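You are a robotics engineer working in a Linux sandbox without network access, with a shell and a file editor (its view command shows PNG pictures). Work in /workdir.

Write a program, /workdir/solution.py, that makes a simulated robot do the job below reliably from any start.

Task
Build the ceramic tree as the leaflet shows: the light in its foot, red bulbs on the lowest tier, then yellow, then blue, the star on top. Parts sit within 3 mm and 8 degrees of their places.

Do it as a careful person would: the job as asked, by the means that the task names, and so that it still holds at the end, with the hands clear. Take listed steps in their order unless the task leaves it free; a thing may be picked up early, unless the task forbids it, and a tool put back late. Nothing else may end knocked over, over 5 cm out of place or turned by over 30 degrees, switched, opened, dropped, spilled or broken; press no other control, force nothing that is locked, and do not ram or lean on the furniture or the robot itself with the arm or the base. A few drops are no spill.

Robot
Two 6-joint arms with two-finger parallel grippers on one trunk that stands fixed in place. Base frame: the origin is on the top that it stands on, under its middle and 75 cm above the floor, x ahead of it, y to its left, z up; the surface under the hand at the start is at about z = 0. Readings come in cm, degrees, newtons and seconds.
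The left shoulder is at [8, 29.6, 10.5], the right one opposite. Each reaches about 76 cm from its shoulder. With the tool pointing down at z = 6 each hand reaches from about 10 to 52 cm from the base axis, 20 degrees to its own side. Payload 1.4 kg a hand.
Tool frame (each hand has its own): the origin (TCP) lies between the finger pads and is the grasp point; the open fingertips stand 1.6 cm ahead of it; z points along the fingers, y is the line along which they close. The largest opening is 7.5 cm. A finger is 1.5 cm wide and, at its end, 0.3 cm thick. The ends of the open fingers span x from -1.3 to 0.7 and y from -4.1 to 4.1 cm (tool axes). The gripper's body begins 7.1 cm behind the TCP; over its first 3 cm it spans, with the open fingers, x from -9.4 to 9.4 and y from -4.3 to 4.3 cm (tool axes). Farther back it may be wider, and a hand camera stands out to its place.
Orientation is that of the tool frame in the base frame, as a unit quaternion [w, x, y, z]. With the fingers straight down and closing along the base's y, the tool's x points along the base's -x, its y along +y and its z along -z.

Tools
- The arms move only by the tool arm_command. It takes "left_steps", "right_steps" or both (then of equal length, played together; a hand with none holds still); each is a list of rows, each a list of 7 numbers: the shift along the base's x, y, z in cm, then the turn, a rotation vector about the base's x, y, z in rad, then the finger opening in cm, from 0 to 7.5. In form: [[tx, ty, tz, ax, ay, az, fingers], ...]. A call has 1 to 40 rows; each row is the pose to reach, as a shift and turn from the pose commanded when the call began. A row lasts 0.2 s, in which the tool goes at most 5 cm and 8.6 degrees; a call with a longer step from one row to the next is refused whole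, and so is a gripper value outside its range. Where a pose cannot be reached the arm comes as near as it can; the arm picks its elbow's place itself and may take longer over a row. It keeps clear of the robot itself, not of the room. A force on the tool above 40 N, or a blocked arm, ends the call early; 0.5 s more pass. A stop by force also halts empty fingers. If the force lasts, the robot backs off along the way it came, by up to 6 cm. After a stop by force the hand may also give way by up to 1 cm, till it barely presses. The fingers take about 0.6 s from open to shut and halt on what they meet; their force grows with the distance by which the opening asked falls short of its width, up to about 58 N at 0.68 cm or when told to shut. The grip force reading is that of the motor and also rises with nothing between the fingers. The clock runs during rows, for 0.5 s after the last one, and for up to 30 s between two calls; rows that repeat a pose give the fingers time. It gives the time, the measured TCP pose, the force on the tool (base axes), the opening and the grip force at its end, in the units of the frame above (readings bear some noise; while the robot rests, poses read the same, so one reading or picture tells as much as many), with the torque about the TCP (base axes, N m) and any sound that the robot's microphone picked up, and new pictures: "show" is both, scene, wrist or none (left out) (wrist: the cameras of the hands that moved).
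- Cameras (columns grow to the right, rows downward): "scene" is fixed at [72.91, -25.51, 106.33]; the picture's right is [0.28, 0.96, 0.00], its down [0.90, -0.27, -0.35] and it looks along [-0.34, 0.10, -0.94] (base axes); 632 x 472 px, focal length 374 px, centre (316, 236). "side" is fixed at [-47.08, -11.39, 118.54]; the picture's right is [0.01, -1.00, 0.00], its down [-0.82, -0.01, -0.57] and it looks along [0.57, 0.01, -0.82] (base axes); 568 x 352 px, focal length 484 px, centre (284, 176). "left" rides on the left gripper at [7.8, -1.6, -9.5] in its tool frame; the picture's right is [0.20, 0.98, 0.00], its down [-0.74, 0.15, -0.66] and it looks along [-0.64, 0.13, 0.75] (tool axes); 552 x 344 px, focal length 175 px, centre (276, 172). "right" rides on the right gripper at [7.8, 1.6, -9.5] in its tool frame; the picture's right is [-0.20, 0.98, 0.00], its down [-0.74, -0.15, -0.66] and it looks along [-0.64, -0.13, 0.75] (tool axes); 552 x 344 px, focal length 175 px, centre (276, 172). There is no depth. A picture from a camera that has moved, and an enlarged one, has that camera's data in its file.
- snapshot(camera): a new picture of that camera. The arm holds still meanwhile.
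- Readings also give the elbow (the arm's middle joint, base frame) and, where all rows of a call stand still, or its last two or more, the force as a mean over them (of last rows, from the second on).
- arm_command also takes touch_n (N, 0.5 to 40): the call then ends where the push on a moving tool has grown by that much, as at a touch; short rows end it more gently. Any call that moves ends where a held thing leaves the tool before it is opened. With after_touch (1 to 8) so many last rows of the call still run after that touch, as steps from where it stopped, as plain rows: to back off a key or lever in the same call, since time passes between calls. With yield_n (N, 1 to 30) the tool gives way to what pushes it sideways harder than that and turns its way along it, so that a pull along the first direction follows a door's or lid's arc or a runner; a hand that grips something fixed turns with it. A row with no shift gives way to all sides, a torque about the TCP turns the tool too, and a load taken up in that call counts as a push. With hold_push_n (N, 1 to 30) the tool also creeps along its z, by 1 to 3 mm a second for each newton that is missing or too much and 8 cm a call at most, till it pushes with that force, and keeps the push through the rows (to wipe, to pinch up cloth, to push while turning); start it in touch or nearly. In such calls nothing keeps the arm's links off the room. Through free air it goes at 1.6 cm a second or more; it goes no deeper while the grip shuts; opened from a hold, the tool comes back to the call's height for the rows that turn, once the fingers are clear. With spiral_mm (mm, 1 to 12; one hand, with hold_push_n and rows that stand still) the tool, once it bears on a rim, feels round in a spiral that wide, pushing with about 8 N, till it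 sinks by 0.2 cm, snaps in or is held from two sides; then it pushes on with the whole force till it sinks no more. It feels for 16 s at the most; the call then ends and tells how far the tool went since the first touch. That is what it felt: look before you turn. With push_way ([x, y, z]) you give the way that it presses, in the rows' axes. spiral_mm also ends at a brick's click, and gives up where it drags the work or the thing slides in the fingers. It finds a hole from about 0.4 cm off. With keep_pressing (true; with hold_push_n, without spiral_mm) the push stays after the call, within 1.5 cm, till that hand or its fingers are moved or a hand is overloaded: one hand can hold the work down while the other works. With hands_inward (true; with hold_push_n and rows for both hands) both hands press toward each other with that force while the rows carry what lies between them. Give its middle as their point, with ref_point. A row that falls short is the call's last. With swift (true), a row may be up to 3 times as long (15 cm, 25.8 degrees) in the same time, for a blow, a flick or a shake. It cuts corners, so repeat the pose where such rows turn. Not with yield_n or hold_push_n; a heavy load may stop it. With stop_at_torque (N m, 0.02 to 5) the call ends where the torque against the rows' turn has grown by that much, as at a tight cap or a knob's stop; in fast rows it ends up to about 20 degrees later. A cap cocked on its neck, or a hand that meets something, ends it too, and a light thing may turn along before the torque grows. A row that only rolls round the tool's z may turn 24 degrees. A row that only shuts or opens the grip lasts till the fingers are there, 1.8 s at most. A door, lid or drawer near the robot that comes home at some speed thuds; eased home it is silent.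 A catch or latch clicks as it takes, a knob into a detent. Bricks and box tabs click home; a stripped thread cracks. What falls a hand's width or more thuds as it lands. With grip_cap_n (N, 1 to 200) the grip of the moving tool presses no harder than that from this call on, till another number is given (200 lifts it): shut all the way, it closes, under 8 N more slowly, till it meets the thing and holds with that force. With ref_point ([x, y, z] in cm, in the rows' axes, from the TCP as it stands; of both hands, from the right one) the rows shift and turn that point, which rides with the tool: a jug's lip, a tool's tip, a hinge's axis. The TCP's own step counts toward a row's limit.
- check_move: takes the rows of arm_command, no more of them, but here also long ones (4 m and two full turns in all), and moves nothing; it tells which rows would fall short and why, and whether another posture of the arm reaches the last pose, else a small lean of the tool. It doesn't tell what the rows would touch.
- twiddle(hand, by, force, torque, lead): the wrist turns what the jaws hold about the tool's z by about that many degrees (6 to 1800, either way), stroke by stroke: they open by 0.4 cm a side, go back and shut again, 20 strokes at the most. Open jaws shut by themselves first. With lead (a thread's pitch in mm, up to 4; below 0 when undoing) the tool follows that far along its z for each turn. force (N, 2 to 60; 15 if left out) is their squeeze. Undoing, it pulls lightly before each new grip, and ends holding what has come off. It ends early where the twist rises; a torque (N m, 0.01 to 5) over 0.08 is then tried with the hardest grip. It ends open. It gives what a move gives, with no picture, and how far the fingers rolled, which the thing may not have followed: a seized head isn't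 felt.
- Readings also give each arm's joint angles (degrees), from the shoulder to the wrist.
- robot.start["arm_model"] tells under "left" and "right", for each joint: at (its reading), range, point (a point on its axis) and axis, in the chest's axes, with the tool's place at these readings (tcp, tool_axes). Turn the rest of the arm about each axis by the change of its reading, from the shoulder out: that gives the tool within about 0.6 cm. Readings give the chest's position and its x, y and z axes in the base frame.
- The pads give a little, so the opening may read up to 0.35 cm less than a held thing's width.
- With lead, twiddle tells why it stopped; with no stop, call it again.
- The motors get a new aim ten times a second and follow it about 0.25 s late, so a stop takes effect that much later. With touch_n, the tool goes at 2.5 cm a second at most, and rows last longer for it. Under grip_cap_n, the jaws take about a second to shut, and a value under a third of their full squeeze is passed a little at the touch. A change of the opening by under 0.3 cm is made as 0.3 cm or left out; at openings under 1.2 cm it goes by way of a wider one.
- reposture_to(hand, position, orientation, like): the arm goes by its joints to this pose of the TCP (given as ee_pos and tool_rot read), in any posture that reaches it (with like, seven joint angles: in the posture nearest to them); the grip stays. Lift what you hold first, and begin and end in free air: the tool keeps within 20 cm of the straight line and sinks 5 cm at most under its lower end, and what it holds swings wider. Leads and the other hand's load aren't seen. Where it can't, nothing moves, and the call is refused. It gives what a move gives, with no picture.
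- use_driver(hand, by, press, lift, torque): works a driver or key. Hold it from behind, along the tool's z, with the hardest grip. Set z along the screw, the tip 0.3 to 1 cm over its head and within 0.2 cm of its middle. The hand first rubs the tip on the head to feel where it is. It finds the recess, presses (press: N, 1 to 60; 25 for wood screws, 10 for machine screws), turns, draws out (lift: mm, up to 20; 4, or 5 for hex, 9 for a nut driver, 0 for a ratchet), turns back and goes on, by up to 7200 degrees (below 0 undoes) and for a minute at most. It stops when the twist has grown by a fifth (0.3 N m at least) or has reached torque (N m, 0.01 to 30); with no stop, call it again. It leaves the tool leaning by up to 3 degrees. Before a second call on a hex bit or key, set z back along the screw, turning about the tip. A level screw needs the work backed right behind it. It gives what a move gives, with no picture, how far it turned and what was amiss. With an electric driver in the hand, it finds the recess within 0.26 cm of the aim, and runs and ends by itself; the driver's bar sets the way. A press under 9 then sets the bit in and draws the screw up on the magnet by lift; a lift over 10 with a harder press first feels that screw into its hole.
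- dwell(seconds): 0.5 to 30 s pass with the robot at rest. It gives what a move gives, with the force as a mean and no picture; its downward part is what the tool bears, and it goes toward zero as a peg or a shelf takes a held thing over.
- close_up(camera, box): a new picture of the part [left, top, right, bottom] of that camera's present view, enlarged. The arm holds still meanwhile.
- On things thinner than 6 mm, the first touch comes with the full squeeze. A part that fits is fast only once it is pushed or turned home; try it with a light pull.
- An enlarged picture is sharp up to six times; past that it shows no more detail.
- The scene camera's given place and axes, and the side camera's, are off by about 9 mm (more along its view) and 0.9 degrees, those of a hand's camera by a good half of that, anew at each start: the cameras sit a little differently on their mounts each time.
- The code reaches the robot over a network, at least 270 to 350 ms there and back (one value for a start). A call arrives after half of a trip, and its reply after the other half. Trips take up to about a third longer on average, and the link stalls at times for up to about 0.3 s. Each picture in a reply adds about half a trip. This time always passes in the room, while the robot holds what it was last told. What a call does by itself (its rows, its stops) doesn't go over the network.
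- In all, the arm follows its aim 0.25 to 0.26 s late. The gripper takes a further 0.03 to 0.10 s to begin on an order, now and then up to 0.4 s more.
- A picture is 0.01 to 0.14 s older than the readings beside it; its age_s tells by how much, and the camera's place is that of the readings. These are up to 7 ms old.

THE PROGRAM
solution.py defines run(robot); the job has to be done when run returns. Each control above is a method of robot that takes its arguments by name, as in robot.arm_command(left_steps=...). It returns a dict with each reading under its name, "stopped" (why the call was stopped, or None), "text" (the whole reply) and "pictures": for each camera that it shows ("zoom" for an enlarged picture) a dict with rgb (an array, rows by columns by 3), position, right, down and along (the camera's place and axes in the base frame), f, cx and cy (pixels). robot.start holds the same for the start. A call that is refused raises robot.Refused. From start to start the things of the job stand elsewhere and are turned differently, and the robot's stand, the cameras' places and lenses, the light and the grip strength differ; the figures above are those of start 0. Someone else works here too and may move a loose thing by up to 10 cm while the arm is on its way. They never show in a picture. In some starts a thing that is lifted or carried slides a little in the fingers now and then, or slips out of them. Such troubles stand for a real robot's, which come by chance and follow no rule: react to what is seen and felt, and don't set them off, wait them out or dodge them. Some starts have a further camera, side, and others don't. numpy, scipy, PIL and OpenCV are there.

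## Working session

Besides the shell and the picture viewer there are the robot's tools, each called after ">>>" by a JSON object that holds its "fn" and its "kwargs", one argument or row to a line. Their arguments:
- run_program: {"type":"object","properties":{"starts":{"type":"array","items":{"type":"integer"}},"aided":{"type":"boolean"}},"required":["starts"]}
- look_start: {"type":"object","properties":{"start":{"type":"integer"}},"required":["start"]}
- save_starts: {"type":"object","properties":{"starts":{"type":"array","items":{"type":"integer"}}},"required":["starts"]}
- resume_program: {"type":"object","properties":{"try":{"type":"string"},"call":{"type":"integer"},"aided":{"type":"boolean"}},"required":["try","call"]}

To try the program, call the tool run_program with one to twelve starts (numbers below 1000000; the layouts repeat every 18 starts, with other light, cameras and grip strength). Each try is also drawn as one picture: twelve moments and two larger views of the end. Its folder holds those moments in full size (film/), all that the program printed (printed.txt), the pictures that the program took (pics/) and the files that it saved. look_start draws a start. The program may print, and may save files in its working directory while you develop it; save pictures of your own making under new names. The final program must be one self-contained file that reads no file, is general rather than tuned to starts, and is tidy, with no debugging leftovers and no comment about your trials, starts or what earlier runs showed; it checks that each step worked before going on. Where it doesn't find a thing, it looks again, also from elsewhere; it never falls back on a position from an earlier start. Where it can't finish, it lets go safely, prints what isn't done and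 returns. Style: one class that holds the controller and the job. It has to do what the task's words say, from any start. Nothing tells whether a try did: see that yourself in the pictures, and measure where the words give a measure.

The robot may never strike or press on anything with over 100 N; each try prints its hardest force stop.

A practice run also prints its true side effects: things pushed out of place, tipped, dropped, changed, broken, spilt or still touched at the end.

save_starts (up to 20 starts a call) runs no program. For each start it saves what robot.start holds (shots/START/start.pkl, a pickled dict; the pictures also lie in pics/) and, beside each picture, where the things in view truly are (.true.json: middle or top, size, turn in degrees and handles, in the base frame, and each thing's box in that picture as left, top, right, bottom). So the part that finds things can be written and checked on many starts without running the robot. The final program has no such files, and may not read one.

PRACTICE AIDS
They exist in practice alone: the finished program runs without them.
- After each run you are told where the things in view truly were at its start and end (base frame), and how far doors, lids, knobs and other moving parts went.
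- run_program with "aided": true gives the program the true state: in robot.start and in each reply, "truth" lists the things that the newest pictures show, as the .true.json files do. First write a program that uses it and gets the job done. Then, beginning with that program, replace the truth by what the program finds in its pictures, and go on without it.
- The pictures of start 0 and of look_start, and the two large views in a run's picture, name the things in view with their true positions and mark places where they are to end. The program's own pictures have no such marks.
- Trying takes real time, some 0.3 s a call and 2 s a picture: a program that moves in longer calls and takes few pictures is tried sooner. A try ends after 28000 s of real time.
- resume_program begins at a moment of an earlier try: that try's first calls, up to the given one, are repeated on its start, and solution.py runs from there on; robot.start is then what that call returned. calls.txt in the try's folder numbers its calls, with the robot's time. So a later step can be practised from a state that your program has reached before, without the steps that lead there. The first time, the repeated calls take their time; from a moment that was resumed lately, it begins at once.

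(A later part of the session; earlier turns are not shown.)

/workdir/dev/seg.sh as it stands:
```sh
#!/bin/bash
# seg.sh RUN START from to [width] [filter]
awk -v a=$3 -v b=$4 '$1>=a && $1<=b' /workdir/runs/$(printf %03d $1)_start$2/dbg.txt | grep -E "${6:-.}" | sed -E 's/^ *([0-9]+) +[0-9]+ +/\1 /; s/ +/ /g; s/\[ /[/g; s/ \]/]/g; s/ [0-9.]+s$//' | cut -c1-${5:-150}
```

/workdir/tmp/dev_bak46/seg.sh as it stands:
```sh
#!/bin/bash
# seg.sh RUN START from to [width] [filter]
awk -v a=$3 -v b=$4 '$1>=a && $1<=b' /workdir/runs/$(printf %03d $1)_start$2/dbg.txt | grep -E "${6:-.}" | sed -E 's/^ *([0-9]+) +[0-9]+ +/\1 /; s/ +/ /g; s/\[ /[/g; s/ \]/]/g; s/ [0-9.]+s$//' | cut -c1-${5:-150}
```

```bash
cd /workdir; cat dev/p9_job.py dev/p6_job.py
```

```text
    # ------------------------------------------------------------ the job

    def refind(self, thing):
        """Seeks a host that is not where it was; a bare one is forgotten and found like any other part."""
        root = self.root(thing)
        if not any(guest.seat is not None for guest in self.guests(root)):
            return self.lose(root)
        for double in [other for other in self.things if other.kind == root.kind and other is not root]:
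            self.forget(double)
        self.loosen(root, self.resting_spread(root, 4.0, 30))
        for arm in self.arms:
            self.park(arm)
        for view in self.close_ups(thing, 2.5):
            self.locate(view, thing)
        self.inspect(thing)

    def close_ups(self, thing, zoom):
        """Enlarged pictures of a thing from the fixed cameras."""
        for camera in self.cameras:
            if camera.parent is None:
                middle = project(camera.picture, apply(inverse(camera.pose), [self.top_of(thing)]))[0]
                yield self.shoot(camera, middle, zoom)

    def empty_seats(self, kind, host_kind):
        host = self.one(host_kind)
        taken = [guest.seat for guest in self.guests(host) if guest.kind == kind] if host else []
        return [seat for seat in range(len(MODELS[host_kind].seats[kind])) if seat not in taken]

    def undone(self):
        return [step for step in STEPS if self.empty_seats(*step)]

    def next_leg(self, kind, host):
        things = [arm.held for arm in self.arms if arm.held] or self.loose(kind)
        goals = [goal for seat in self.empty_seats(kind, host.kind)
                 for goal in self.stations(things[0].model, host, host.model.seats[kind][[seat]], seat)]
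        return self.plan(things, goals)

    def advance(self, kind, host_kind):
        """Carries one part one leg of its way toward a seat of this step."""
        host = self.one(host_kind)
        for arm in self.arms:
            if arm.held and arm.held.kind != kind:
                return self.set_aside(arm)
        if host is None or not self.loose(kind):
            self.missed = kind if host else host_kind
            return self.search(self.missed)
        if host_kind == 'foot' and not any(arm.held for arm in self.arms):
            self.square_up(host)
        leg = self.resiting(host) or self.clearing(kind) or self.next_leg(kind, host)
        if leg is None or leg.cost > 2 * LEG and leg.thing.kind == kind:
            if pull := self.tugging(self.loose(kind)[0]):
                return self.tug(pull)
        leg = leg or self.making_way(kind, host)
        if leg is None:
            self.look_anew(kind)
            raise LookupError(f'no {kind} can be brought to its place')
        leg.thing.failures += 1
        if leg.arm.held is None:
            self.pick(leg.arm, leg.thing, leg.tilt)
        self.put(leg.arm, leg.station)
        leg.thing.failures -= 1

    def bystanders(self, kind, spots):
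        """The loose parts of other kinds that lie near some spots, the nearest first; none while a hand is full."""
        if any(arm.held for arm in self.arms):
            return []
        others = [(length(spots - self.world(thing)[:3, 3]).min() - thing.model.radius, thing)
                  for other in set(KIT[1:]) - {kind} for thing in self.loose(other)]
        return [thing for distance, thing in sorted(others, key=lambda pair: pair[0]) if distance < 18]

    def removal(self, thing, spots):
        """The leg that takes a part well away from some spots, or None."""
        stops, present = self.stops(thing), length(spots - self.world(thing)[:3, 3]).min()
        for stop in stops:
            distance = length(spots - (self.world(stop.host) @ stop.seats[0])[:3, 3]).min()
            stop.onward = max(0.0, 22 - distance) ** 2 / 5 if distance > present + 3 else np.inf
        return cheapest(self.legs(thing, stops)) if stops else None

    def clearing(self, kind):
        """Before a tier goes on, the leg that takes away a loose part which the grown tree would hem in, or None."""
        foot = self.one('foot')
        for other in self.bystanders(kind, foot.pose[None, :3, 3]) if kind.endswith('tier') else ():
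            present = self.first_grips(other).min()
            foot.solids = foot.model.solids + GROWN_TREE
            hemmed = self.first_grips(other).min() > present + LEG
            foot.solids = foot.model.solids
            if hemmed and other.failures < 2 and (leg := self.removal(other, foot.pose[None, :3, 3])):
                return leg
        return None

    def making_way(self, kind, host):
        """The leg that takes away a loose part which keeps those of a kind from their seats, or None."""
        spots = np.array([self.world(thing)[:3, 3] for thing in self.loose(kind) + [host]])
        for other in self.bystanders(kind, spots)[:5]:
            self.things.remove(other)
            blocks = self.next_leg(kind, host) is not None
            self.things.append(other)
            if blocks and (leg := self.removal(other, spots)):
                return leg
        return None

    def look_anew(self, kind):
        """Forgets the loose parts of a kind and looks at their places from close by, in case they were misread."""
        for thing in [thing for thing in self.loose(kind) if thing.parent not in self.arms]:
            point = self.top_of(thing)
            arm = self.visit(point, (20, 26, 34))
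            self.lose(thing)
            if arm:
                self.look(arm, [], [point], 3 + 2 * thing.model.radius)

    def resiting(self, foot):
        """The leg that takes a bare foot from an unhandy place to one where the hands get all around the tree."""
        if foot.parent or self.guests(foot) or foot.failures > 1 or any(arm.held for arm in self.arms):
            return None
        present = self.unhandiness(foot.pose[:2, 3]).min()
        if present < LEG:
            return None
        stops = self.stops(foot)
        for stop in stops:
            unhandiness = self.unhandiness(stop.seats[0, :2, 3]).min()
            stop.onward = unhandiness if unhandiness < present - LEG / 2 else np.inf
        return cheapest(self.legs(foot, stops))

    def recover(self):
        """Gets the hands free of whatever they are near, after a step that went wrong."""
        for arm in self.arms:
            if self.has_lost(arm):
                self.lose(arm.held)
                self.release(arm, 3.0)
            if self.clearances(arm, arm.joints[None], arm.width, arm.held).min() < 2:
                self.lift(arm, 4)

    def audit(self):
        """Looks the finished tree over; a bulb or the star that is gone from it has to be put in again."""
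        pegs = [(thing, thing.sightings) for thing in self.things if thing.model.pegged and thing.seat is not None]
        for arm in self.arms:
            self.park(arm)
        for view in self.close_ups(self.one('medium tier'), 4):
            self.study(view)
        for thing, sightings in pegs:
            if thing.sightings == sightings and self.inspect(thing) is False:
                self.lose(thing)

    def attempt(self, step, *arguments):
        """Runs a step; gives the trouble that has cut it short, or None."""
        try:
            step(*arguments)
        except (RuntimeError, LookupError, ValueError, self.robot.Refused) as trouble:
            print(f'Trouble: {trouble}.')
            return trouble
        return None

    def work_through(self):
        """Does the steps that are left, recovering from mishaps as long as there is some progress."""
        patience = PATIENCE
        while self.undone() and patience > 0:
            seated = sum(thing.seat is not None for thing in self.things)
            trouble = self.attempt(self.advance, *self.undone()[0])
            if trouble:
                self.attempt(self.recover)
            patience -= 8 if isinstance(trouble, LookupError) else 2 if trouble else 1
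            if sum(thing.seat is not None for thing in self.things) > seated:
                patience = PATIENCE

    def set_aside(self, arm):
        """Puts what a hand still holds in a free place."""
        stops = self.stops(arm.held)
        costs = [self.seatings(arm, stop).min() for stop in stops]
        if not np.isfinite(costs).any():
            raise LookupError(f'there is no place for the {arm.held.kind}')
        self.put(arm, stops[np.argmin(costs)])

    def set_down(self, arm):
        """Lowers what a hand still holds straight down till it touches, and lets it go there."""
        drop = self.outline_points(arm.held)[:, 2].min() + 0.3
        self.attempt(lambda: self.follow(arm, self.line(arm, shift(z=-drop) @ arm.pose, 0.5), False, touch_n=8))
        self.lose(arm.held)
        self.release(arm, arm.width + GAPE)
        self.lift(arm, 5)

    def build(self):
        """The whole job; it ends with the hands empty and clear, and tells what is left undone."""
        self.attempt(self.explore)
        self.work_through()
        if not self.undone():
            self.attempt(self.audit)
            self.work_through()
        for arm in self.arms:
            for way in (self.set_aside, self.set_down):
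                if arm.held:
                    self.attempt(way, arm)
            self.attempt(self.park, arm)
        for kind, host_kind in self.undone():
            print(f'Not done: {len(self.empty_seats(kind, host_kind))} x {kind} on the {host_kind}.')
        if not self.undone():
            print('The tree is built.')


def run(robot):
    TreeBuilder(robot).build()

    # ------------------------------------------------------------ exploring

    def explore(self):
        """Finds the leaflet and the parts, and learns the errors of both arms."""
        for camera in self.cameras:
            if camera.parent is None and self.one('leaflet') is None:
                self.find_leaflet(SimpleNamespace(camera=camera, picture=camera.picture, planes={}))
        for arm, swing in itertools.product(self.arms[::-1], (0, 35, -35)):
            if self.one('leaflet') is None:
                self.route(arm, np.array([swing, -20, 90, 65, 0, 0]) * DEG)
                self.find_leaflet(self.shoot(arm.camera))
        for arm in self.arms:
            self.choose_rest(arm)
            self.park(arm)
        for view in self.survey():
            self.study(view)
        for arm in self.arms:
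            self.attempt(self.calibrate, arm)
        self.search(*KIT)

    def calibrate(self, arm):
        """Looks at the big things near an arm from several sides, and at its own fingers."""
        marks = [thing for thing in self.things if thing.model.colour in ('green', 'white')]
        marks.sort(key=lambda thing: abs(length(thing.pose[:3, 3] - arm.base[:3, 3]) - 35) - 4 * thing.model.radius)
        headings = []
        for mark, opening in zip(marks[:2] * 3, (7.5, 4.5, 2.0)):
            if self.visit(self.top_of(mark), (24, 32, 42), headings, [arm], opening):
                self.locate(self.shoot(arm.camera, np.array(arm.camera.picture['rgb'].shape[1::-1]) / 2, 3.0), arm)
                self.look(arm, [])

    def top_of(self, thing):
        """A point just above a thing."""
        corners = self.outline_points(thing)
        return np.r_[(corners.min(0) + corners.max(0))[:2] / 2, corners[:, 2].max() + 0.2]

    def outline_points(self, thing):
        return apply(self.world(thing), thing.model.corners)

    def visit(self, point, distances, headings=None, arms=None, opening=None):
        """Brings the camera with the best view to a point, from a heading not yet in the list; gives its arm."""
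        headings, options = [] if headings is None else headings, []
        for arm in arms or [arm for arm in self.arms if arm.held is None]:
            poses, cost = self.viewpoints(arm, point, distances)
            cost += sum(2 + 2 * np.cos(yaw_of(poses) - heading) for heading in headings)
            options.append((cost.min(), arm, poses[cost.argmin()]))
        cost, arm, pose = min(options, key=lambda option: option[0])
        if not np.isfinite(cost):
            return None
        headings.append(yaw_of(pose))
        self.travel(arm, pose, opening)
        return arm

    def inspect(self, thing):
        """Looks closely at a thing, from another side too if need be.

        True where it is there, False where it plainly isn't, None where its place stays hidden.
        """
        headings, verdict = [], None
        for _ in range(2):
            arm = self.visit(self.top_of(thing), (20, 26, 34), headings)
            if arm and self.look(arm, [thing], self.outline_points(thing), 3):
                return True
            if arm and self.in_sight(SimpleNamespace(camera=arm.camera, picture=arm.camera.picture),
                                     self.outline_points(thing), 0, [thing]).mean() > 0.5:
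                verdict = False
        return verdict

    def square_up(self, foot):
        """Looks down on the foot, from one side after another, till it is known how it is turned."""
        headings = []
        while self.relation(None, foot)[2][2, 2] > (4 * DEG) ** 2 and len(headings) < 4:
            arm = self.visit(self.top_of(foot), (20, 26, 34), headings)
            if arm is None:
                return
            if not self.look(arm, [foot]):
                self.refind(foot)
                raise RuntimeError('the foot is not where it was')
            self.look(arm, [foot], self.outline_points(foot), 0)

    def loose(self, kind):
        return [thing for thing in self.things if thing.kind == kind and thing.seat is None]

    def views(self):
        """Ever more laborious pictures: from where the hands are, from the fixed cameras, then from all around."""
        for arm in self.arms:
            if abs(arm.joints - arm.rest).max() > 10 * DEG:
                yield self.shoot(arm.camera)
                self.park(arm)
        spots = GROUND[self.on_table(GROUND, 2)]
        worth = np.exp(-length(spots[:, None, :2] - np.array(self.places)).min(1) / 8)
        worth *= 1 + 4 * np.exp(-length(spots[:, :2] - self.last_loss) / 12)
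        seen = np.zeros(len(spots), bool)
        for view in self.survey():
            seen |= self.in_sight(view, spots, 3)
            yield view
        worth[seen] *= 0.25
        for _ in range(16):
            target = spots[(worth * ((length(spots[:, None] - spots) < 14) @ worth)).argmax()]
            worth[length(spots - target) < 7] *= 0.1
            arm = self.visit(target, (26, 34, 44))
            if arm:
                view = self.shoot(arm.camera)
                worth[self.in_sight(view, spots, 3) & (length(spots - arm.pose[:3, 3]) < 28)] *= 0.1
                yield view

    def search(self, *kinds):
        """Looks the table over until loose parts of these kinds show, as many of each as are named."""
        views = self.views()
        while missing := [kind for kind in kinds if len(self.loose(kind)) < kinds.count(kind)]:
            view = next(views, None)
            if view is None:
                raise LookupError(f'no {missing[0]} is to be seen')
            self.study(view)
```

>>> {"fn": "resume_program", "kwargs": {
  "try": "046_start113",
  "call": 422
}}

```text
start 113: the program ran to its end; ended at 798 s after 20 calls; force stops 0; side effects: none; picture: runs/050_start113/film.png
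truly, at the start (base frame, cm): tree foot middle [58.1, 7.3, 2.8], turned 82.0 degrees; battery light middle [42.7, -18.7, 1.3], turned 138.0 degrees; large tree tier middle [79.3, -15.6, 3.0], turned 14.0 degrees; red peg bulb middle [32.8, -13.8, 1.9], turned -128.0 degrees; red peg bulb middle [21.4, -7.9, 1.9], turned -111.0 degrees; red peg bulb middle [30.2, -9.0, 1.9], turned 7.0 degrees; red peg bulb middle [42.6, 9.6, 1.9], turned 137.0 degrees; medium tree tier middle [80.2, 11.1, 2.8], turned 131.0 degrees; yellow peg bulb middle [32.6, 11.5, 1.9], turned -29.0 degrees; yellow peg bulb middle [49.5, -14.4, 1.9], turned 44.0 degrees; yellow peg bulb middle [53.0, -3.2, 1.9], turned 25.0 degrees; yellow peg bulb middle [47.0, -3.3, 1.9], turned -171.0 degrees; small tree tier middle [24.9, 22.0, 2.6], turned -92.0 degrees; blue peg bulb middle [56.7, 17.7, 1.9], turned -151.0 degrees; blue peg bulb middle [58.1, -15.0, 1.9], turned -67.0 degrees; blue peg bulb middle [14.1, 4.4, 1.9], turned -134.0 degrees
truly, at the end (base frame, cm): tree foot middle [32.3, -23.9, 2.8], turned 1.0 degrees; large tree tier middle [32.3, -23.9, 7.0], turned 2.0 degrees; red peg bulb middle [27.5, -29.1, 6.6], turned -172.0 degrees; red peg bulb middle [37.6, -28.8, 6.6], turned 160.0 degrees; red peg bulb middle [37.2, -18.7, 6.6], turned 35.0 degrees; red peg bulb middle [27.1, -19.0, 6.6], turned 49.0 degrees; medium tree tier middle [67.9, 14.0, 2.8], turned 160.0 degrees; yellow peg bulb middle [32.6, 11.5, 1.9], turned -29.0 degrees; yellow peg bulb middle [48.5, -15.1, 0.6], turned 107.0 degrees; yellow peg bulb middle [53.0, -3.2, 1.9], turned 25.0 degrees; yellow peg bulb middle [47.0, -3.3, 1.9], turned -171.0 degrees; small tree tier middle [24.9, 22.0, 2.6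], turned -92.0 degrees; blue peg bulb middle [56.7, 17.7, 1.9], turned -151.0 degrees; blue peg bulb middle [58.0, -17.4, 0.6], turned -5.0 degrees; blue peg bulb middle [14.1, 4.4, 1.9], turned -134.0 degrees; blue peg bulb middle [9.2, 12.0, 1.9], turned 67.0 degrees
```

```bash
cd /workdir; cat dev/p5_motion.py
```

```text
    # ------------------------------------------------------------ moving

    def send(self, arm, rows, **options):
        """Plays rows of commanded joint angles."""
        rows = np.vstack([spaced(arm.mount, np.array([arm.command, rows[0]]), 1.2, 6.5 * DEG)[1:-1], rows])
        for chunk in np.array_split(rows, 1 + (len(rows) - 1) // 24):
            start, poses = tool_pose(arm.mount, arm.command), tool_pose(arm.mount, chunk)
            turns = Rotation.from_matrix(poses[:, :3, :3] @ start[:3, :3].T).as_rotvec()
            steps = np.c_[poses[:, :3, 3] - start[:3, 3], turns, np.full(len(chunk), arm.opening)]
            reply = self.robot.arm_command(**{arm.name + '_steps': steps.tolist()}, **options)
            self.read(arm, reply)
            short = 'out of reach' in reply['text'] and length(arm.told[:3, 3] - poses[-1, :3, 3]) > 0.7
            arm.command = chunk[-1]
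            if short or reply['stopped']:
                arm.command, arm.sag, arm.lead = arm.reading, np.zeros(6), 0.0
            if short:
                arm.barred.append(rows[-1])
                raise RuntimeError(f'the {arm.name} arm falls short')
            if reply['stopped']:
                raise RuntimeError(f"the {arm.name} arm was stopped: {reply['stopped']}")
            if self.has_lost(arm):
                raise RuntimeError(f'the {arm.held.kind} has slipped out')

    @staticmethod
    def has_lost(arm):
        return arm.held is not None and arm.width < 0.5 * arm.held.model.width

    @staticmethod
    def burden(arm):
        return arm.held.model.weight if arm.held else 0.0

    def follow(self, arm, path, free=True, **options):
        """Drives an arm through rows of true joint angles, leading each joint for its friction and the load.

        What a move through free air falls short by is allowed for in the moves that follow.
        """
        aims = path + arm.reading - arm.joints
        busy = np.ptp(aims, axis=0) > 0.05 * DEG
        ways = np.sign(np.diff(aims, axis=0))
        rows = np.where(busy, aims + JOINT_LAG * np.vstack([ways[0], ways]), arm.command - arm.lead)
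        leads = give(arm.base, path, self.burden(arm))
        arm.lead = leads[-1]
        self.send(arm, rows + leads, **options)
        miss = (arm.reading - aims[-1]) * busy * free
        allowance = miss * (0.9 - 0.4 / (1 + (miss / (0.2 * DEG)) ** 2))
        before, after = tool_pose(arm.mount, np.array([arm.command, arm.command + allowance]))
        arm.command = arm.command + allowance
        arm.sag = arm.sag + np.r_[twist_of(inverse(before) @ after)[:3], after[:3, 3] - before[:3, 3]]

    def line(self, arm, goal, step):
        """Rows of true joint angles that take the tool straight to a pose."""
        twist = twist_of(inverse(arm.pose) @ goal)
        path = solve_joints(arm.base, np.array([arm.pose @ motion(twist * share) for share in np.arange(7) / 6]))
        if joint_margin(path[-1] - arm.errors[:6]) < -0.5 * DEG:
            raise RuntimeError(f"a pose is out of the {arm.name} arm's reach")
        return spaced(arm.base, path, step, 6.5 * DEG)

    def slide(self, arm, goal, step=1.2, free=True):
        self.follow(arm, self.line(arm, goal, step), free)

    def alight(self, arm, goal):
        """Comes down on a pose with every joint on the move, so that friction acts alike each time."""
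        end, above = solve_joints(arm.base, np.array([goal, shift(z=0.8) @ goal]))
        back = np.where(above - end > 1e-6, 1, -1) * np.clip(abs(above - end), 1.3 * JOINT_LAG, 4 * DEG)
        lead_in = self.line(arm, tool_pose(arm.base, end + 0.95 * back), 1.2)
        self.follow(arm, np.vstack([lead_in, end + np.outer((1, 0.66, 0.33, 0), back)]))

    def highest(self, arm, pose, height):
        """A pose raised by up to that height, as far as the arm can follow."""
        poses = shift(z=np.linspace(0, height, 13)) @ pose
        reached = joint_margin(solve_joints(arm.base, poses) - arm.errors[:6]) > DEG
        return poses[np.cumprod(reached[1:]).sum()]

    def lift(self, arm, height):
        self.slide(arm, self.highest(arm, arm.pose, height))

    def grip(self, arm, force):
        arm.opening, arm.sag = 0.0, np.zeros(6)
        self.send(arm, arm.command[None], grip_cap_n=force)

    @staticmethod
    def relax(arm):
        """Stops allowing for what the moves have fallen short by, once the cause of that is gone."""
        told = shift(*-arm.sag[3:]) @ tool_pose(arm.mount, arm.command) @ motion(-arm.sag * (1, 1, 1, 0, 0, 0))
        arm.command, arm.sag = solve_joints(arm.mount, told), np.zeros(6)

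    def release(self, arm, opening):
        """Opens the fingers and takes the strain off the joints, so that the hand stays where it is."""
        if arm.held:
            self.relax(arm)
        arm.opening, arm.held, arm.lead = min(opening, 7.5), None, 0.0
        self.send(arm, arm.reading[None])

    def clearances(self, arm, joints, opening, load=None):
        """For each row of joint angles the gap to the table, to the robot and to each thing, up to 4 cm."""
        frames = links(arm.base, joints)
        balls = hand_balls(opening, arm.camera.pose[:3, 3])
        if load:
            filling = part_balls(load.model)
            balls = np.vstack([balls, np.c_[apply(load.pose, filling[:, :3]), filling[:, 3]]])
        hand, limbs = apply(frames[:, 6], balls[:, :3]), limb_balls(frames)
        centres, radii = np.concatenate([hand, limbs], 1), np.r_[balls[:, 3], np.full(limbs.shape[1], 5.5)]
        other = self.arms[arm is self.arms[0]]
        parked = links(other.base, other.rest)
        obstacles = [(self.world(thing), thing.solids) for thing in self.things if thing is not arm.held]
        obstacles += [(np.eye(4), KEEP_OUT), (parked[0], PLINTH), *zip(parked, LIMBS), (parked[6], other.solids)]
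        return np.array([(centres[..., 2] - radii).min(1)]
                        + [gaps(hand, balls[:, 3] + 2.2 - 1.4 * k, frames[:, k], LIMBS[k], 4) for k in (0, 1)]
                        + [gaps(centres, radii, pose, solids, 4) for pose, solids in obstacles])

    def strain(self, arm, poses, opening, focus=None, rise=0.0, room=0.0, weight=0.0, load=None):
        """What tool poses cost: much near joint limits and things or with the focus hidden, endless if impossible."""
        joints = solve_joints(arm.base, np.stack([poses, shift(z=rise) @ poses]))
        readings = joints - arm.errors[:6]
        leeway = np.minimum(readings - JOINT_RANGE[0], JOINT_RANGE[1] - readings).min(0)
        lenses = apply(poses, [arm.camera.pose[:3, 3]])[..., 0, :]
        possible = (leeway.min(-1) > 1.5 * DEG) & (lenses[..., 2] > 1)
        bent = abs(give(arm.base, joints[0], weight)).max(-1) / MOST_GIVE
        possible &= bent < 0.9
        for barred in arm.barred:
            possible &= (abs(readings - barred).max(-1) > 12 * DEG).all(0)
        cost = np.full(possible.shape, np.inf)
        if possible.any():
            gap = np.minimum(self.clearances(arm, joints[0][possible], opening, load) - room, 3)
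            cost[possible] = ((8 * DEG / leeway[possible]).sum(1) + 1.5 * (1 - poses[possible][:, 2, 2] ** 2)
                              + 4 * bent[possible] ** 2
                              + np.where(gap > 0.03, 0.6 / (abs(gap) + 0.1) - 0.6 / 3.1, np.inf).sum(0))
            if focus is not None:
                scene = [(self.world(thing), thing.solids) for thing in self.things if thing is not arm.held]
                for point in focus + 0.7 * turn(2, TURNS[::8])[:, :3, 0]:
                    rays = lenses[possible] - point
                    cost[possible] += 3 * (cast(point, rays, scene + [(np.eye(4), STAND)])[0] < length(rays))
        return cost

    def travel(self, arm, goal, opening=None):
        """Takes the tool to a pose by the shortest free route, with the other arm parked."""
        self.park(self.arms[arm is self.arms[0]])
        self.route(arm, solve_joints(arm.base, goal), opening)

    def route(self, arm, goal, opening=None):
        """Drives an arm to some joint angles by the shortest free path; where none is roomy, a tighter one will do."""
        opening = arm.opening if opening is None else opening
        width = arm.width if arm.held else max(opening, arm.width)
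        ends = np.array([arm.joints, goal])
        at_ends = self.clearances(arm, ends, width, arm.held)
        ample = np.r_[7.0, 1.0, 1.0, np.full(len(at_ends) - 3, min(3.5, 2.0 + self.doubt(None, arm)))][:, None]
        for share, detours in ((1.0, 0), (0.6, 4), (0.3, 8)):
            for path in self.paths(arm, ends, detours):
                joints = spaced(arm.base, path, 1.5, 7 * DEG)
                gained = 0.25 * share * np.arange(len(joints))
                needed = np.minimum(share * ample, np.minimum(at_ends[:, :1] + gained, at_ends[:, 1:] + gained[::-1]))
                bearable = abs(give(arm.base, joints, self.burden(arm))).max() < MOST_GIVE * (1.25 - 0.25 * share)
                if bearable and (self.clearances(arm, joints, width, arm.held) > needed - 0.4).all():
                    arm.opening = opening
                    if arm.held:
                        self.loosen(arm.held, slack(arm.held.model, 0.7, 0.02))
                    return self.follow(arm, spaced(arm.base, path, 2.6 if arm.held else 3.6, 6.5 * DEG))
        raise RuntimeError(f'the {arm.name} arm has no free route')

    def paths(self, arm, ends, detours):
        """Paths between two postures by way of raised ones and of so many chance ones, the shortest first."""
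        lifts = np.array([(0, 0, 0, 0, 0, 0), (0, -7, 0, 0, 0, 0), (0, -15, -3, 0, 0, 0), (0, -30, -5, 0, 0, 0),
                          (0, -5, -6, 11, 0, 0), (0, -10, -12, 22, 0, 0)])
        lifts = np.vstack([lifts, lifts[2] + self.dice.normal(size=(detours, 6)) * (12, 8, 12, 12, 12, 20)]) * DEG
        folded = np.array([0, -20, 95, 60, 0, 0]) * DEG
        limits = JOINT_RANGE + arm.errors[:6] + [[DEG], [-DEG]]
        vias = [np.clip([*(end + lifts), folded + end * (1, 0, 0, 0, 0, 1)], *limits) for end in ends]
        paths = [np.array([ends[0], first, second, ends[1]]) for first in vias[0] for second in vias[1]]
        return sorted(paths, key=lambda path: length(np.diff(path, axis=0) * (3, 3, 2, 1, 1, 1)).sum())

    def park(self, arm):
        """Raises a hand out of the other's way."""
        if abs(arm.joints - arm.rest).max() > 10 * DEG:
            self.route(arm, arm.rest)

    def choose_rest(self, arm):
        swings = np.arange(-40, 41, 10) * DEG
        postures = np.outer(swings, np.eye(6)[0]) + np.array([0, -25, 75, 65, 0, 0]) * DEG
        room = np.minimum(self.clearances(arm, postures, 7.5)[3:].min(0), 3.9)
        arm.rest = postures[(room + 0.5 * swings * np.sign(arm.base[1, 3])).argmax()]

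    def viewpoints(self, arm, target, distances):
        """Tool poses from which the hand's camera has a point in the free half of its view, with their costs."""
        camera = arm.camera
        ray = camera.pose[:3, :3] @ unproject(camera.picture, (camera.picture['cx'], 0.55 * camera.picture['cy']))
        ahead = camera.pose[:3, 3] + np.outer(distances, ray / length(ray))
        attitudes = attitude(TURNS[:, None], np.arange(0, 51, 12.5) * DEG).reshape(-1, 1, 4, 4)
        poses = (shift(*target) @ attitudes @ shift(*-ahead.T)).reshape(-1, 4, 4)
        cost = self.strain(arm, poses, 7.5, target, room=2.5) + 0.08 * np.tile(distances, len(attitudes))
        return poses, np.where(poses[:, 2, 3] > 10, cost, np.inf)
```

```bash
cd /workdir; bash dev/seg.sh 50 113 0 999 130 "PLAN|MISHAP|grip|tug|slide|SHOT|AT"; ls runs/046_start128 | grep ck | tr '\n' ' '; echo; ls runs/046_start131 | grep ck | tr '\n' ' '; cat dev/res.sh; cat dev/exp.sh
```

```text
422 AT medium tier [80.05 9.4 -0.] yaw 56 [77.05 83.12]
422 PLAN tug medium tier [80.05 9.4 -0.] 2.4 [-14.5 4.03 -0.] cost -1.0
427 slide [1.97 -0.31 -1.94] miss [0.18 0.19 0.34] F [-4. 0. -0.] w 2.4
429 slide [-0.13 0.18 -0.32] miss [0.13 -0.1 0.39] F [2. -1. -0.] w 2.4
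431 tug [2.02 -0.44 -2.02] miss [0.32 -0.2 1.29] F [-7. 2. 3.] w 2.4
432 SHOT socket in tool [0.9 0.42 0.44] tips [1.46 0.4]
433 grip -> 1.62 25.5
436 SHOT socket in tool [1.28 0.8 0.25] tips [1.68 0.98]
439 slide [-14.53 4.04 0.48] miss [0.34 -0.08 0.07] F [2. -1. -1.] w 1.43
441 slide [0. -0. 6.] miss [-0.22 -0.12 -0.88] F [1. 0. -1.] w 2.43
ck_122.pkl ck_145.pkl ck_168.pkl ck_190.pkl ck_209.pkl ck_238.pkl ck_257.pkl ck_278.pkl ck_296.pkl ck_317.pkl ck_344.pkl ck_363.pkl ck_382.pkl ck_401.pkl ck_422.pkl ck_433.pkl ck_49.pkl ck_492.pkl ck_551.pkl ck_608.pkl ck_668.pkl ck_68.pkl ck_95.pkl 
ck_104.pkl ck_113.pkl ck_124.pkl ck_135.pkl ck_146.pkl ck_155.pkl ck_164.pkl ck_173.pkl ck_182.pkl ck_191.pkl ck_200.pkl ck_211.pkl ck_222.pkl ck_233.pkl ck_244.pkl ck_255.pkl ck_264.pkl ck_34.pkl ck_56.pkl ck_74.pkl ck_97.pkl #!/bin/bash
# res.sh RUN START CK LEGS : stub that resumes from a checkpoint and does so many legs
cd /workdir && bash dev/build.sh && cat > solution.py <<F
import sys; sys.path.insert(0,'/workdir/dev')
from harness import *
def body(D):
    for k in range($4):
        if not D.undone(): break
        if D.attempt(D.advance,*D.undone()[0]): D.attempt(D.recover)
def run(robot): session(robot,body,'/workdir/runs/$(printf %03d $1)_start$2/ck_$3.pkl')
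F
#!/bin/bash
# exp.sh RUN START CK : stub that resumes from a checkpoint and runs body() of tmp/body.py
cd /workdir && bash dev/build.sh && { echo "import sys; sys.path[:0]=['/workdir/dev','/workdir/tmp']"; echo "from harness import *"; cat tmp/body.py; echo "def run(robot): session(robot,body,'/workdir/runs/$(printf %03d $1)_start$2/ck_$3.pkl')"; } > solution.py
```

```bash
cd /workdir; cat dev/p2_things.py
```

```text
def square_turn(picture, pose, scene):
    """By how much the foot's square spigot is turned from a pose; None where the picture doesn't tell.

    For each turn the faint slopes of brightness are summed along the top, the base and the corner of each side.
    """
    scale, yaws = picture['f'] / length(pose[:3, 3]), np.arange(240) * 1.5 * DEG
    if scale < 7:
        return None
    edges = np.linspace([(2.2, -1.9, 5.52), (2.28, -2, 4), (2.23, 2.23, 4.1)],
                        [(2.2, 1.9, 5.52), (2.28, 2, 4), (2.23, 2.23, 5.3)], 17, axis=1)
    points = apply(pose @ turn(2, yaws), edges.reshape(-1, 3)).reshape(-1, 3)
    pixels = project(picture, points).reshape(len(yaws), 3, -1, 2)
    shown = in_frame(picture, pixels, 3) & (cast(np.zeros(3), points, scene)[0] > length(points)).reshape(-1, 3, 17)
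    facing = turn(2, yaws)[:, :3, 0] @ inverse(pose)[:3, 3] > 2.28
    shown[:, 1:] &= np.c_[facing, facing | np.roll(facing, -60)][..., None]
    spans = pixels[:, :, -1:] - pixels[:, :, :1]
    along = spans / length(spans)[..., None]
    across = along[..., ::-1] * (1, -1)
    shade = cv2.GaussianBlur(np.log(np.float32(picture['rgb']).sum(2) + 30), (0, 0), max(0.6, 0.035 * scale))
    slopes = np.stack(np.gradient(shade)[::-1], -1) * max(1, scale / 20)
    slopes, best = np.float32(slopes / (length(slopes)[..., None] + 0.03)), 0
    for offset in np.linspace(-0.12, 0.12, 7) * scale:
        met = sample(slopes, (pixels + offset * across).reshape(-1, 17, 2)).reshape(pixels.shape) * shown[..., None]
        best = np.maximum(best, abs((met * across).sum(-1).mean(-1)) - abs((met * along).sum(-1)).mean(-1))
    score = (best ** 2 * length(spans)[..., 0] / scale).reshape(4, -1, 3).sum((0, 2))
    angle = yaws[score.argmax()]
    rivals = abs(wrap(yaws[:len(score)] - angle, QUARTER)) > 12.5 * DEG
    return wrap(angle, QUARTER) if score.max() > max(1, 2 * score[rivals].max()) else None


def colour_masks(rgb):
    """Where each of the parts' colours shows."""
    red, green, blue = cv2.split(cv2.GaussianBlur(rgb.astype(np.float32), (0, 0), 0.7))
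    return {'green': (green > 1.06 * red + 2) & (green > blue),
            'white': (blue > 0.78 * red) & (blue > 100) & (red > 0.95 * green),
            'yellow': (blue < 0.45 * green) & (green > 0.62 * red) & (red > 80),
            'red': (red > 1.75 * green) & (red > 75),
            'blue': (blue > 1.25 * red + 4) & (blue > 1.1 * green + 4)}


def white_balance(rgb):
    """Gains that give the table's wood its usual colour."""
    pixels = rgb.reshape(-1, 3)[::7].astype(float)
    wood = pixels[(pixels[:, 0] > 1.12 * pixels[:, 1]) & (pixels[:, 0] > 1.5 * pixels[:, 2]) & (pixels[:, 0] > 80)]
    return (190, 158, 111) / np.median(wood, 0) if len(wood) > 500 else np.ones(3)


def blobs(mask):
    """The convex outlines of a mask's patches, largest first."""
    closed = cv2.morphologyEx(mask.astype(np.uint8), cv2.MORPH_CLOSE, np.ones((3, 3)))
    _, labels, stats, _ = cv2.connectedComponentsWithStats(closed)
    for label in 1 + np.argsort(-stats[1:, 4])[:40]:
        left, top, width, height, area = stats[label]
        if area >= 14:
            inside = np.argwhere(labels[top:top + height, left:left + width] == label)[:, ::-1] + (left, top)
            yield hull_of((hull_of(inside)[:, None] + [(0, 0.5), (1, 0.5), (0.5, 0), (0.5, 1)]).reshape(-1, 2))


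def hull_of(pixels):
    return cv2.convexHull(np.float32(pixels))[:, 0]


def middle_of(hull):
    moments = cv2.moments(hull)
    return np.float32([moments['m10'], moments['m01']]) / max(moments['m00'], 1e-9)


def likeness(first, second):
    """The overlap of two convex outlines laid middle on middle, from 0 to 1."""
    common = cv2.intersectConvexConvex(first - middle_of(first), second - middle_of(second))[0]
    return common / (cv2.contourArea(first) + cv2.contourArea(second) - common)


# ---------------------------------------------------------------- the things

SPIGOT, SOCKET_TOP, PEG, BOARD_TOP = 1.6, 1.76, 1.07, 1.7
WALL, TABLE_DEPTH = 21.0, 80.0
GAPE = 1.6
QUARTER = np.pi / 2
TURNS = np.arange(24) * np.pi / 12
LYING = turn(2, TURNS) @ shift(z=0.6) @ turn(1, QUARTER) @ shift(z=-1.8)


def model(solids, colour=None, **traits):
    """A kind of thing.  Traits of a part: the height of the fingertips on it (grip), its width
    and the force there, how deep it goes into its seat, the turn after which it looks the same
    (period), how many such turns have to be tried till it fits (keys), the poses in which it is
    found (rests) and those in which it is put on the table (lays).  Its bulk is the size of the
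    marks by which it is known in a picture."""
    corners = np.vstack([piece.corners for piece in solids])
    tinted = [piece.corners for piece in solids if piece.paint in (colour, 'crease' if colour == 'green' else 'grey')]
    traits = {'weight': 0.0, 'period': 0, 'keys': 1, 'parting': GAPE, 'pegged': False, 'seats': {},
              'rests': shift()[None], 'lays': traits.get('rests', shift()[None]), **traits}
    radius = length(corners[:, :2]).max()
    return SimpleNamespace(solids=solids, corners=corners, colour=colour, tinted=np.vstack(tinted) if colour else None,
                           height=corners[:, 2].max(), radius=radius, bulk=radius if colour else 0.3, **traits)


def spigot(half, foot, paint='crease'):
    top = foot + SPIGOT
    return [lathe([(half, foot), (half, top - 0.25), (half - 0.25, top)], paint, 0.05, sides=4),
            disc(half + 0.03, top - 0.28, paint, 0.05, sides=4)]


def tier(profile, half, ring, phase, weight, bulb_kind, next_kind):
    top = profile[-1][1]
    places = ring * np.c_[np.cos(phase + TURNS[::6]), np.sin(phase + TURNS[::6])]
    solids = [lathe([(profile[0][0] - 0.35, 0)] + profile, 'green', 0.1)] + spigot(half, top)
    for at in places:
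        solids += [lathe([(0.772, 0.26), (0.772, SOCKET_TOP - 0.04), (0.73, SOCKET_TOP - 0.01)], 'white', at=at),
                   disc(0.286, SOCKET_TOP, 'dark', at=at)]
    return model(solids, 'green', grip=top + 0.45, width=2 * half, force=40, weight=weight, depth=SPIGOT,
                 period=QUARTER, rests=turn(2, TURNS[:6]), sockets=np.c_[places, np.zeros(4)],
                 seats={bulb_kind: shift(*places.T, SOCKET_TOP - PEG), next_kind: shift(z=[top])})


def tip():
    """The tree's tip.  Its sixteen boughs don't tell which way the square socket beneath them is turned."""
    bough = [(middle + r * np.cos(a), r * np.sin(a), z) for a in TURNS[::2]
             for middle, r, z in ((2.5, 0.45, 0), (2.52, 0.51, 0.5), (1.82, 0.4, 1.8))]
    solids = [solid(apply(turn(2, k * QUARTER / 4), bough), 'green', 0.03) for k in range(16)]
    solids += [lathe([(2.5, 0), (1.9, 1.8)]), lathe([(2.18, 1.9), (1.16, 3.47)], 'green', 0.05),
               lathe([(0.875, 3.47), (0.875, 5.02), (0.8, 5.1)], 'crease'), disc(0.31, 5.11, 'dark')]
    return model(solids, 'green', grip=4.05, width=1.78, force=30, depth=SPIGOT, period=QUARTER / 4, keys=4,
                 seats={'star': shift(z=[4.1])})


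def peg(colour):
    return lathe([(0.157, 0), (0.239, 0.17), (0.239, PEG)], colour)


def bulb(colour):
    return model([peg(colour), lathe([(0.59, PEG), (0.6, 2.25), (0.475, 2.85), (0.097, 3.7)], colour, 0.03)], colour,
                 grip=PEG + 0.55, width=1.2, force=20, depth=PEG, parting=0.6, pegged=True,
                 rests=np.concatenate([shift()[None], LYING]), lays=LYING)


def star(plane):
    solids = [peg('yellow'), lathe([(0.51, 1.0), (0.51, 2.5)], 'yellow')]
    for angle in np.arange(5) * 72 * DEG:
        kite = [(r * np.sin(angle + side), 3.04 + r * np.cos(angle + side))
                for r, side in ((0, 0), (1.95, 0), (0.91, -36 * DEG), (0.91, 36 * DEG))]
        solids.append(solid(apply(plane, [(x, y, z) for x, z in kite for y in (-0.385, 0.385)]), 'yellow', 0.03))
    return model(solids, 'yellow', grip=2.65, width=0.8, force=20, depth=1.0, period=np.pi, pegged=True,
                 rests=shift(z=BOARD_TOP - 1.0) @ turn(2, TURNS[:12]), lays=[])


def fallen(part, lean, spin=0.0, **traits):
    """A part as it lies after a fall, leaning by some degrees.  It rights itself when it is let go aslant."""
    rest, slant = (shift(z=-apply(pose, part.corners)[:, 2].min()) @ pose
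                   for pose in (turn(1, lean * DEG) @ turn(2, spin * DEG), turn(1, 35 * DEG)))
    return SimpleNamespace(**{**vars(part), 'rests': turn(2, TURNS) @ rest, 'lays': turn(2, TURNS[::2]) @ slant,
                              **traits})


def board():
    """The peg board; the star's hole is its origin."""
    holes = np.array([(0, 0)] + list(itertools.product(4.6 + 3.7 * np.arange(4), (-3.7, 0, 3.7))))
    return model([box((-2.6, 18.3), (-5.7, 5.7), (0, BOARD_TOP))]
                 + [disc(0.29, BOARD_TOP + 0.01, 'dark', 0.03, at=at) for at in holes], holes=holes)


def leaflet():
    """The leaning sheet with its green drawings, and the wall behind it."""
    sheet = turn(1, 32 * DEG)
    drawings = np.array([(-5.2, 22.5, 2.1), (-15.1, 21.2, 2.0), (15.1, 13.0, 2.3), (5.0, 12.4, 2.0), (-5.1, 11.8, 2.2),
                         (-15.1, 11.2, 2.0), (15.1, 2.8, 1.9), (-5.1, 4.2, 2.2), (-15.2, 4.5, 3.3)])
    face = apply(sheet, list(itertools.product([0], (-21, 21), (0, 29.7))))
    solids = [solid(np.vstack([face, [(17, -21, 0), (17, 21, 0)]])), box((WALL, 60), (-200, 200), (0, 200))]
    solids += [solid(apply(sheet @ shift(-0.05, y, z) @ turn(1, QUARTER), disc(r, 0, None).corners), 'green', 0.3)
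               for y, z, r in drawings]
    paper = list(itertools.product([0], (-19.7, -10.3, 0, 10.3, 19.7), (2.5, 12, 21))) + [(0, 5, 6.5), (0, 5, 24.5)]
    return model(solids, green=apply(sheet, np.c_[np.zeros(9), drawings[:, :2]]), white=apply(sheet, paper),
                 neither=np.vstack([apply(sheet, [(0, 15, 22)]), [(-2, y, 0) for y in range(-18, 19, 9)]]))


MODELS = {
    'foot': model([lathe([(6.62, 0), (6.62, 1.18)]), lathe([(6.62, 1.18), (4.3, 2.15)], 'white'),
                   lathe([(4.3, 2.15), (3.9, 4.0)], 'dark'), disc(3.9, 4.01, 'crease', 0.05),
                   disc(1.58, 5.61, 'crease', 0.05)] + spigot(2.28, 4.0, None), 'white',
                  grip=4.45, width=4.56, force=50, weight=10.0, depth=0, period=QUARTER, rests=turn(2, TURNS[:6:2]),
                  seats={'light': shift(z=[4.4]), 'large tier': shift(z=[4.0])}),
    'light': model([lathe([(1.5, 0), (1.5, 2.08)], 'grey'), disc(1.5, 2.09, 'crease'),
                    lathe([(0.8, 2.08), (0.65, 2.27), (0.1, 2.6)], 'yellow', 0.05)], 'white',
                   grip=1.55, width=3.0, force=25, depth=1.2),
    'large tier': tier([(6.87, 0.36), (5.92, 2.0), (4.42, 4.4)], 1.79, 7.19, QUARTER / 2, 3.5,
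                       'red bulb', 'medium tier'),
    'medium tier': tier([(5.49, 0.28), (4.76, 1.8), (3.41, 4.0)], 1.39, 5.79, 0, 2.1,
                        'yellow bulb', 'small tier'),
    'small tier': tier([(4.19, 0.25), (3.52, 1.8), (2.51, 3.6)], 1.03, 4.49, QUARTER / 2, 1.1,
                       'blue bulb', 'tip'),
    'tip': tip(),
    'red bulb': bulb('red'), 'yellow bulb': bulb('yellow'), 'blue bulb': bulb('blue'),
    'star': star(shift()), 'board': board(), 'leaflet': leaflet()}

# A star that lies flat is gripped by its side points.
FALLEN = {'light': fallen(MODELS['light'], 90), 'small tier': fallen(MODELS['small tier'], 128),
          'tip': fallen(MODELS['tip'], 115, 11.25),
          'star': fallen(star(turn(2, QUARTER)), 90, width=3.7, grip=3.1, lays=[])}

GROWN_TREE = [lathe([(7.9, 4), (7.9, 8.4), (5.2, 16.8), (2.0, 25)], sides=12)]

# The leaflet's steps: which kind of part goes onto which.
STEPS = [(guest, host) for host in MODELS for guest in MODELS[host].seats]
KIT = ['foot'] + [guest for guest, host in STEPS for _ in MODELS[host].seats[guest]]


# ---------------------------------------------------------------- the robot's shape

# A finger by stations along it: z, x of its front and back edge, thickness.
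FINGER = np.array([(1.21, 0.74, -0.28, 0.28), (1.0, 0.72, -0.55, 0.32), (-0.05, 0.7, -1.7, 0.53),
                   (-1.44, 0.74, -2.84, 0.76), (-5.4, 0.73, -6.04, 2.42)])
PINCH = np.array([0.15, 0.0, 0.8])
GRIPPER = [box((-9.4, 0.8), (-4.6, 4.6), (-8.5, -5.4)), rod((-4.4, 0, -9), (-4.4, 0, -19), 3.6)]
LIMBS = [[lathe([(5.0, 0), (5.0, 14)], sides=8)], [rod((0, 0, 0), (0, 0, UPPER_ARM), 4.2)],
         [rod((0, 0, 0), (4, 0, FOREARM_RISE), 4.2), rod((4, 0, FOREARM_RISE), (FOREARM, 0, FOREARM_RISE), 3.8)],
         [rod((0, 0, 0), (WRIST, 0, 0), 4.5)]]
STAND = [lathe([(4.8, 0), (4.8, 5.5)], sides=12), rod((0, 0, 5), (-19, 0, 59), 2.8),
         rod((-16, -4, 68), (-16, 4, 68), 7.0)] + [box((2.4, 9.6), (y - 10, y + 10), (0, 0.6)) for y in (-30, 30)]

# The arms keep this far from the stand and from each other's base.
KEEP_OUT = STAND + [lathe([(6.0, 0), (6.0, 7.5)], sides=12), rod((0, 0, 5), (-19, 0, 59), 4.0)]
PLINTH = [lathe([(11.5, 0), (11.5, 12)], sides=12)]


def fingers(opening):
    return [solid([(x, side * (opening / 2 + y), z) for z, front, back, thickness in stations
                   for x in (front, back) for y in (0.028 - 0.043 * z, thickness)], 'finger', blur)
            for side in (-1, 1) for stations, blur in ((FINGER[:4], 0.02), (FINGER[3:], 0.05))]


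def hand_balls(opening, lens):
    """Balls (x, y, z, radius) that cover the hand, the bulky parts with some room to spare."""
    finger = [(0.6, 1.07, 0.14), (-0.2, 1.07, 0.14), (0.55, 0.55, 0.2), (-0.85, 0.5, 0.2), (0.45, -0.05, 0.27),
              (-1.45, -0.1, 0.27), (0.35, -1.44, 0.4), (-1.05, -1.44, 0.4), (-2.45, -1.44, 0.4), (0.1, -3.0, 0.8),
              (-1.7, -3.2, 0.8), (-3.5, -3.2, 0.8), (-0.2, -4.8, 1.2), (-2.6, -4.8, 1.2), (-5.0, -4.9, 1.2)]
    return np.array([(x, side * (opening / 2 + r), z, r) for x, z, r in finger for side in (-1, 1)]
                    + [(x, y, -7.0, 2.1) for x in (-7.9, -4.4, -0.7) for y in (-3.2, 0, 3.2)]
                    + [(-4.4, 0, z, 4.6) for z in (-10.5, -14, -18)]
                    + [(*(lens + (1.25, 0, -2.4)), 1.6)] + [(x, lens[1] * x / 8, -12.4, 1.2) for x in (2, 4.5, 7)])


def limb_balls(frames):
    """Centres of balls of 5.5 cm radius along the upper arm, the forearm, the wrist and its motor."""
    return np.concatenate([apply(frames[:, 1], np.outer((12, 19, UPPER_ARM), Z)),
                           apply(frames[:, 2], [(x, 0, FOREARM_RISE) for x in (4, 11, 18, FOREARM)]),
                           apply(frames[:, 4], np.outer((0, 4.5), Z))], 1)


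def part_balls(part):
    """Balls that fill a part, in its own frame."""
    radius = min(part.radius, 1.2)
    reach = part.radius - radius
    rings = [(r * np.cos(a), r * np.sin(a), radius, radius)
             for r, angles in ((reach, TURNS[::2]), (reach / 2, TURNS[::4])) if r > 0.5 for a in angles]
    return np.array(rings + [(0, 0, z, radius) for z in (radius, part.height - radius)])


def gaps(centres, radii, pose, solids, horizon):
    """For each row of balls the least gap to some solids, up to the horizon."""
    local = apply(inverse(pose), centres)
    least = np.full(local.shape[:-1], float(horizon))
    for piece in solids:
        rough = length(local - piece.centre) - piece.radius - radii
        near = rough < least
        if near.any():
            exact = (local[near] @ piece.planes[:, :3].T + piece.planes[:, 3]).max(1) - radii[near.nonzero()[-1]]
            least[near] = np.minimum(least[near], np.maximum(rough[near], exact))
    return least.min(-1)


def grasp(part, pose, tilt):
    """The tool's poses on a part at some poses, tilted from the part's axis about the line along which it closes."""
    tips = np.array([(x, 0, z) for z, *edges, _ in FINGER[:3] for x in edges])
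    hold = attitude(0, tilt) @ shift(*-PINCH)
    tool = pose @ shift(z=part.grip - apply(hold, tips)[..., 2].min(-1)) @ hold
    floor = np.maximum(apply(pose, part.corners)[..., 2].min(-1), 0) + 0.25
    return shift(z=np.maximum(floor - apply(tool, tips)[..., 2].min(-1), 0)) @ tool
```

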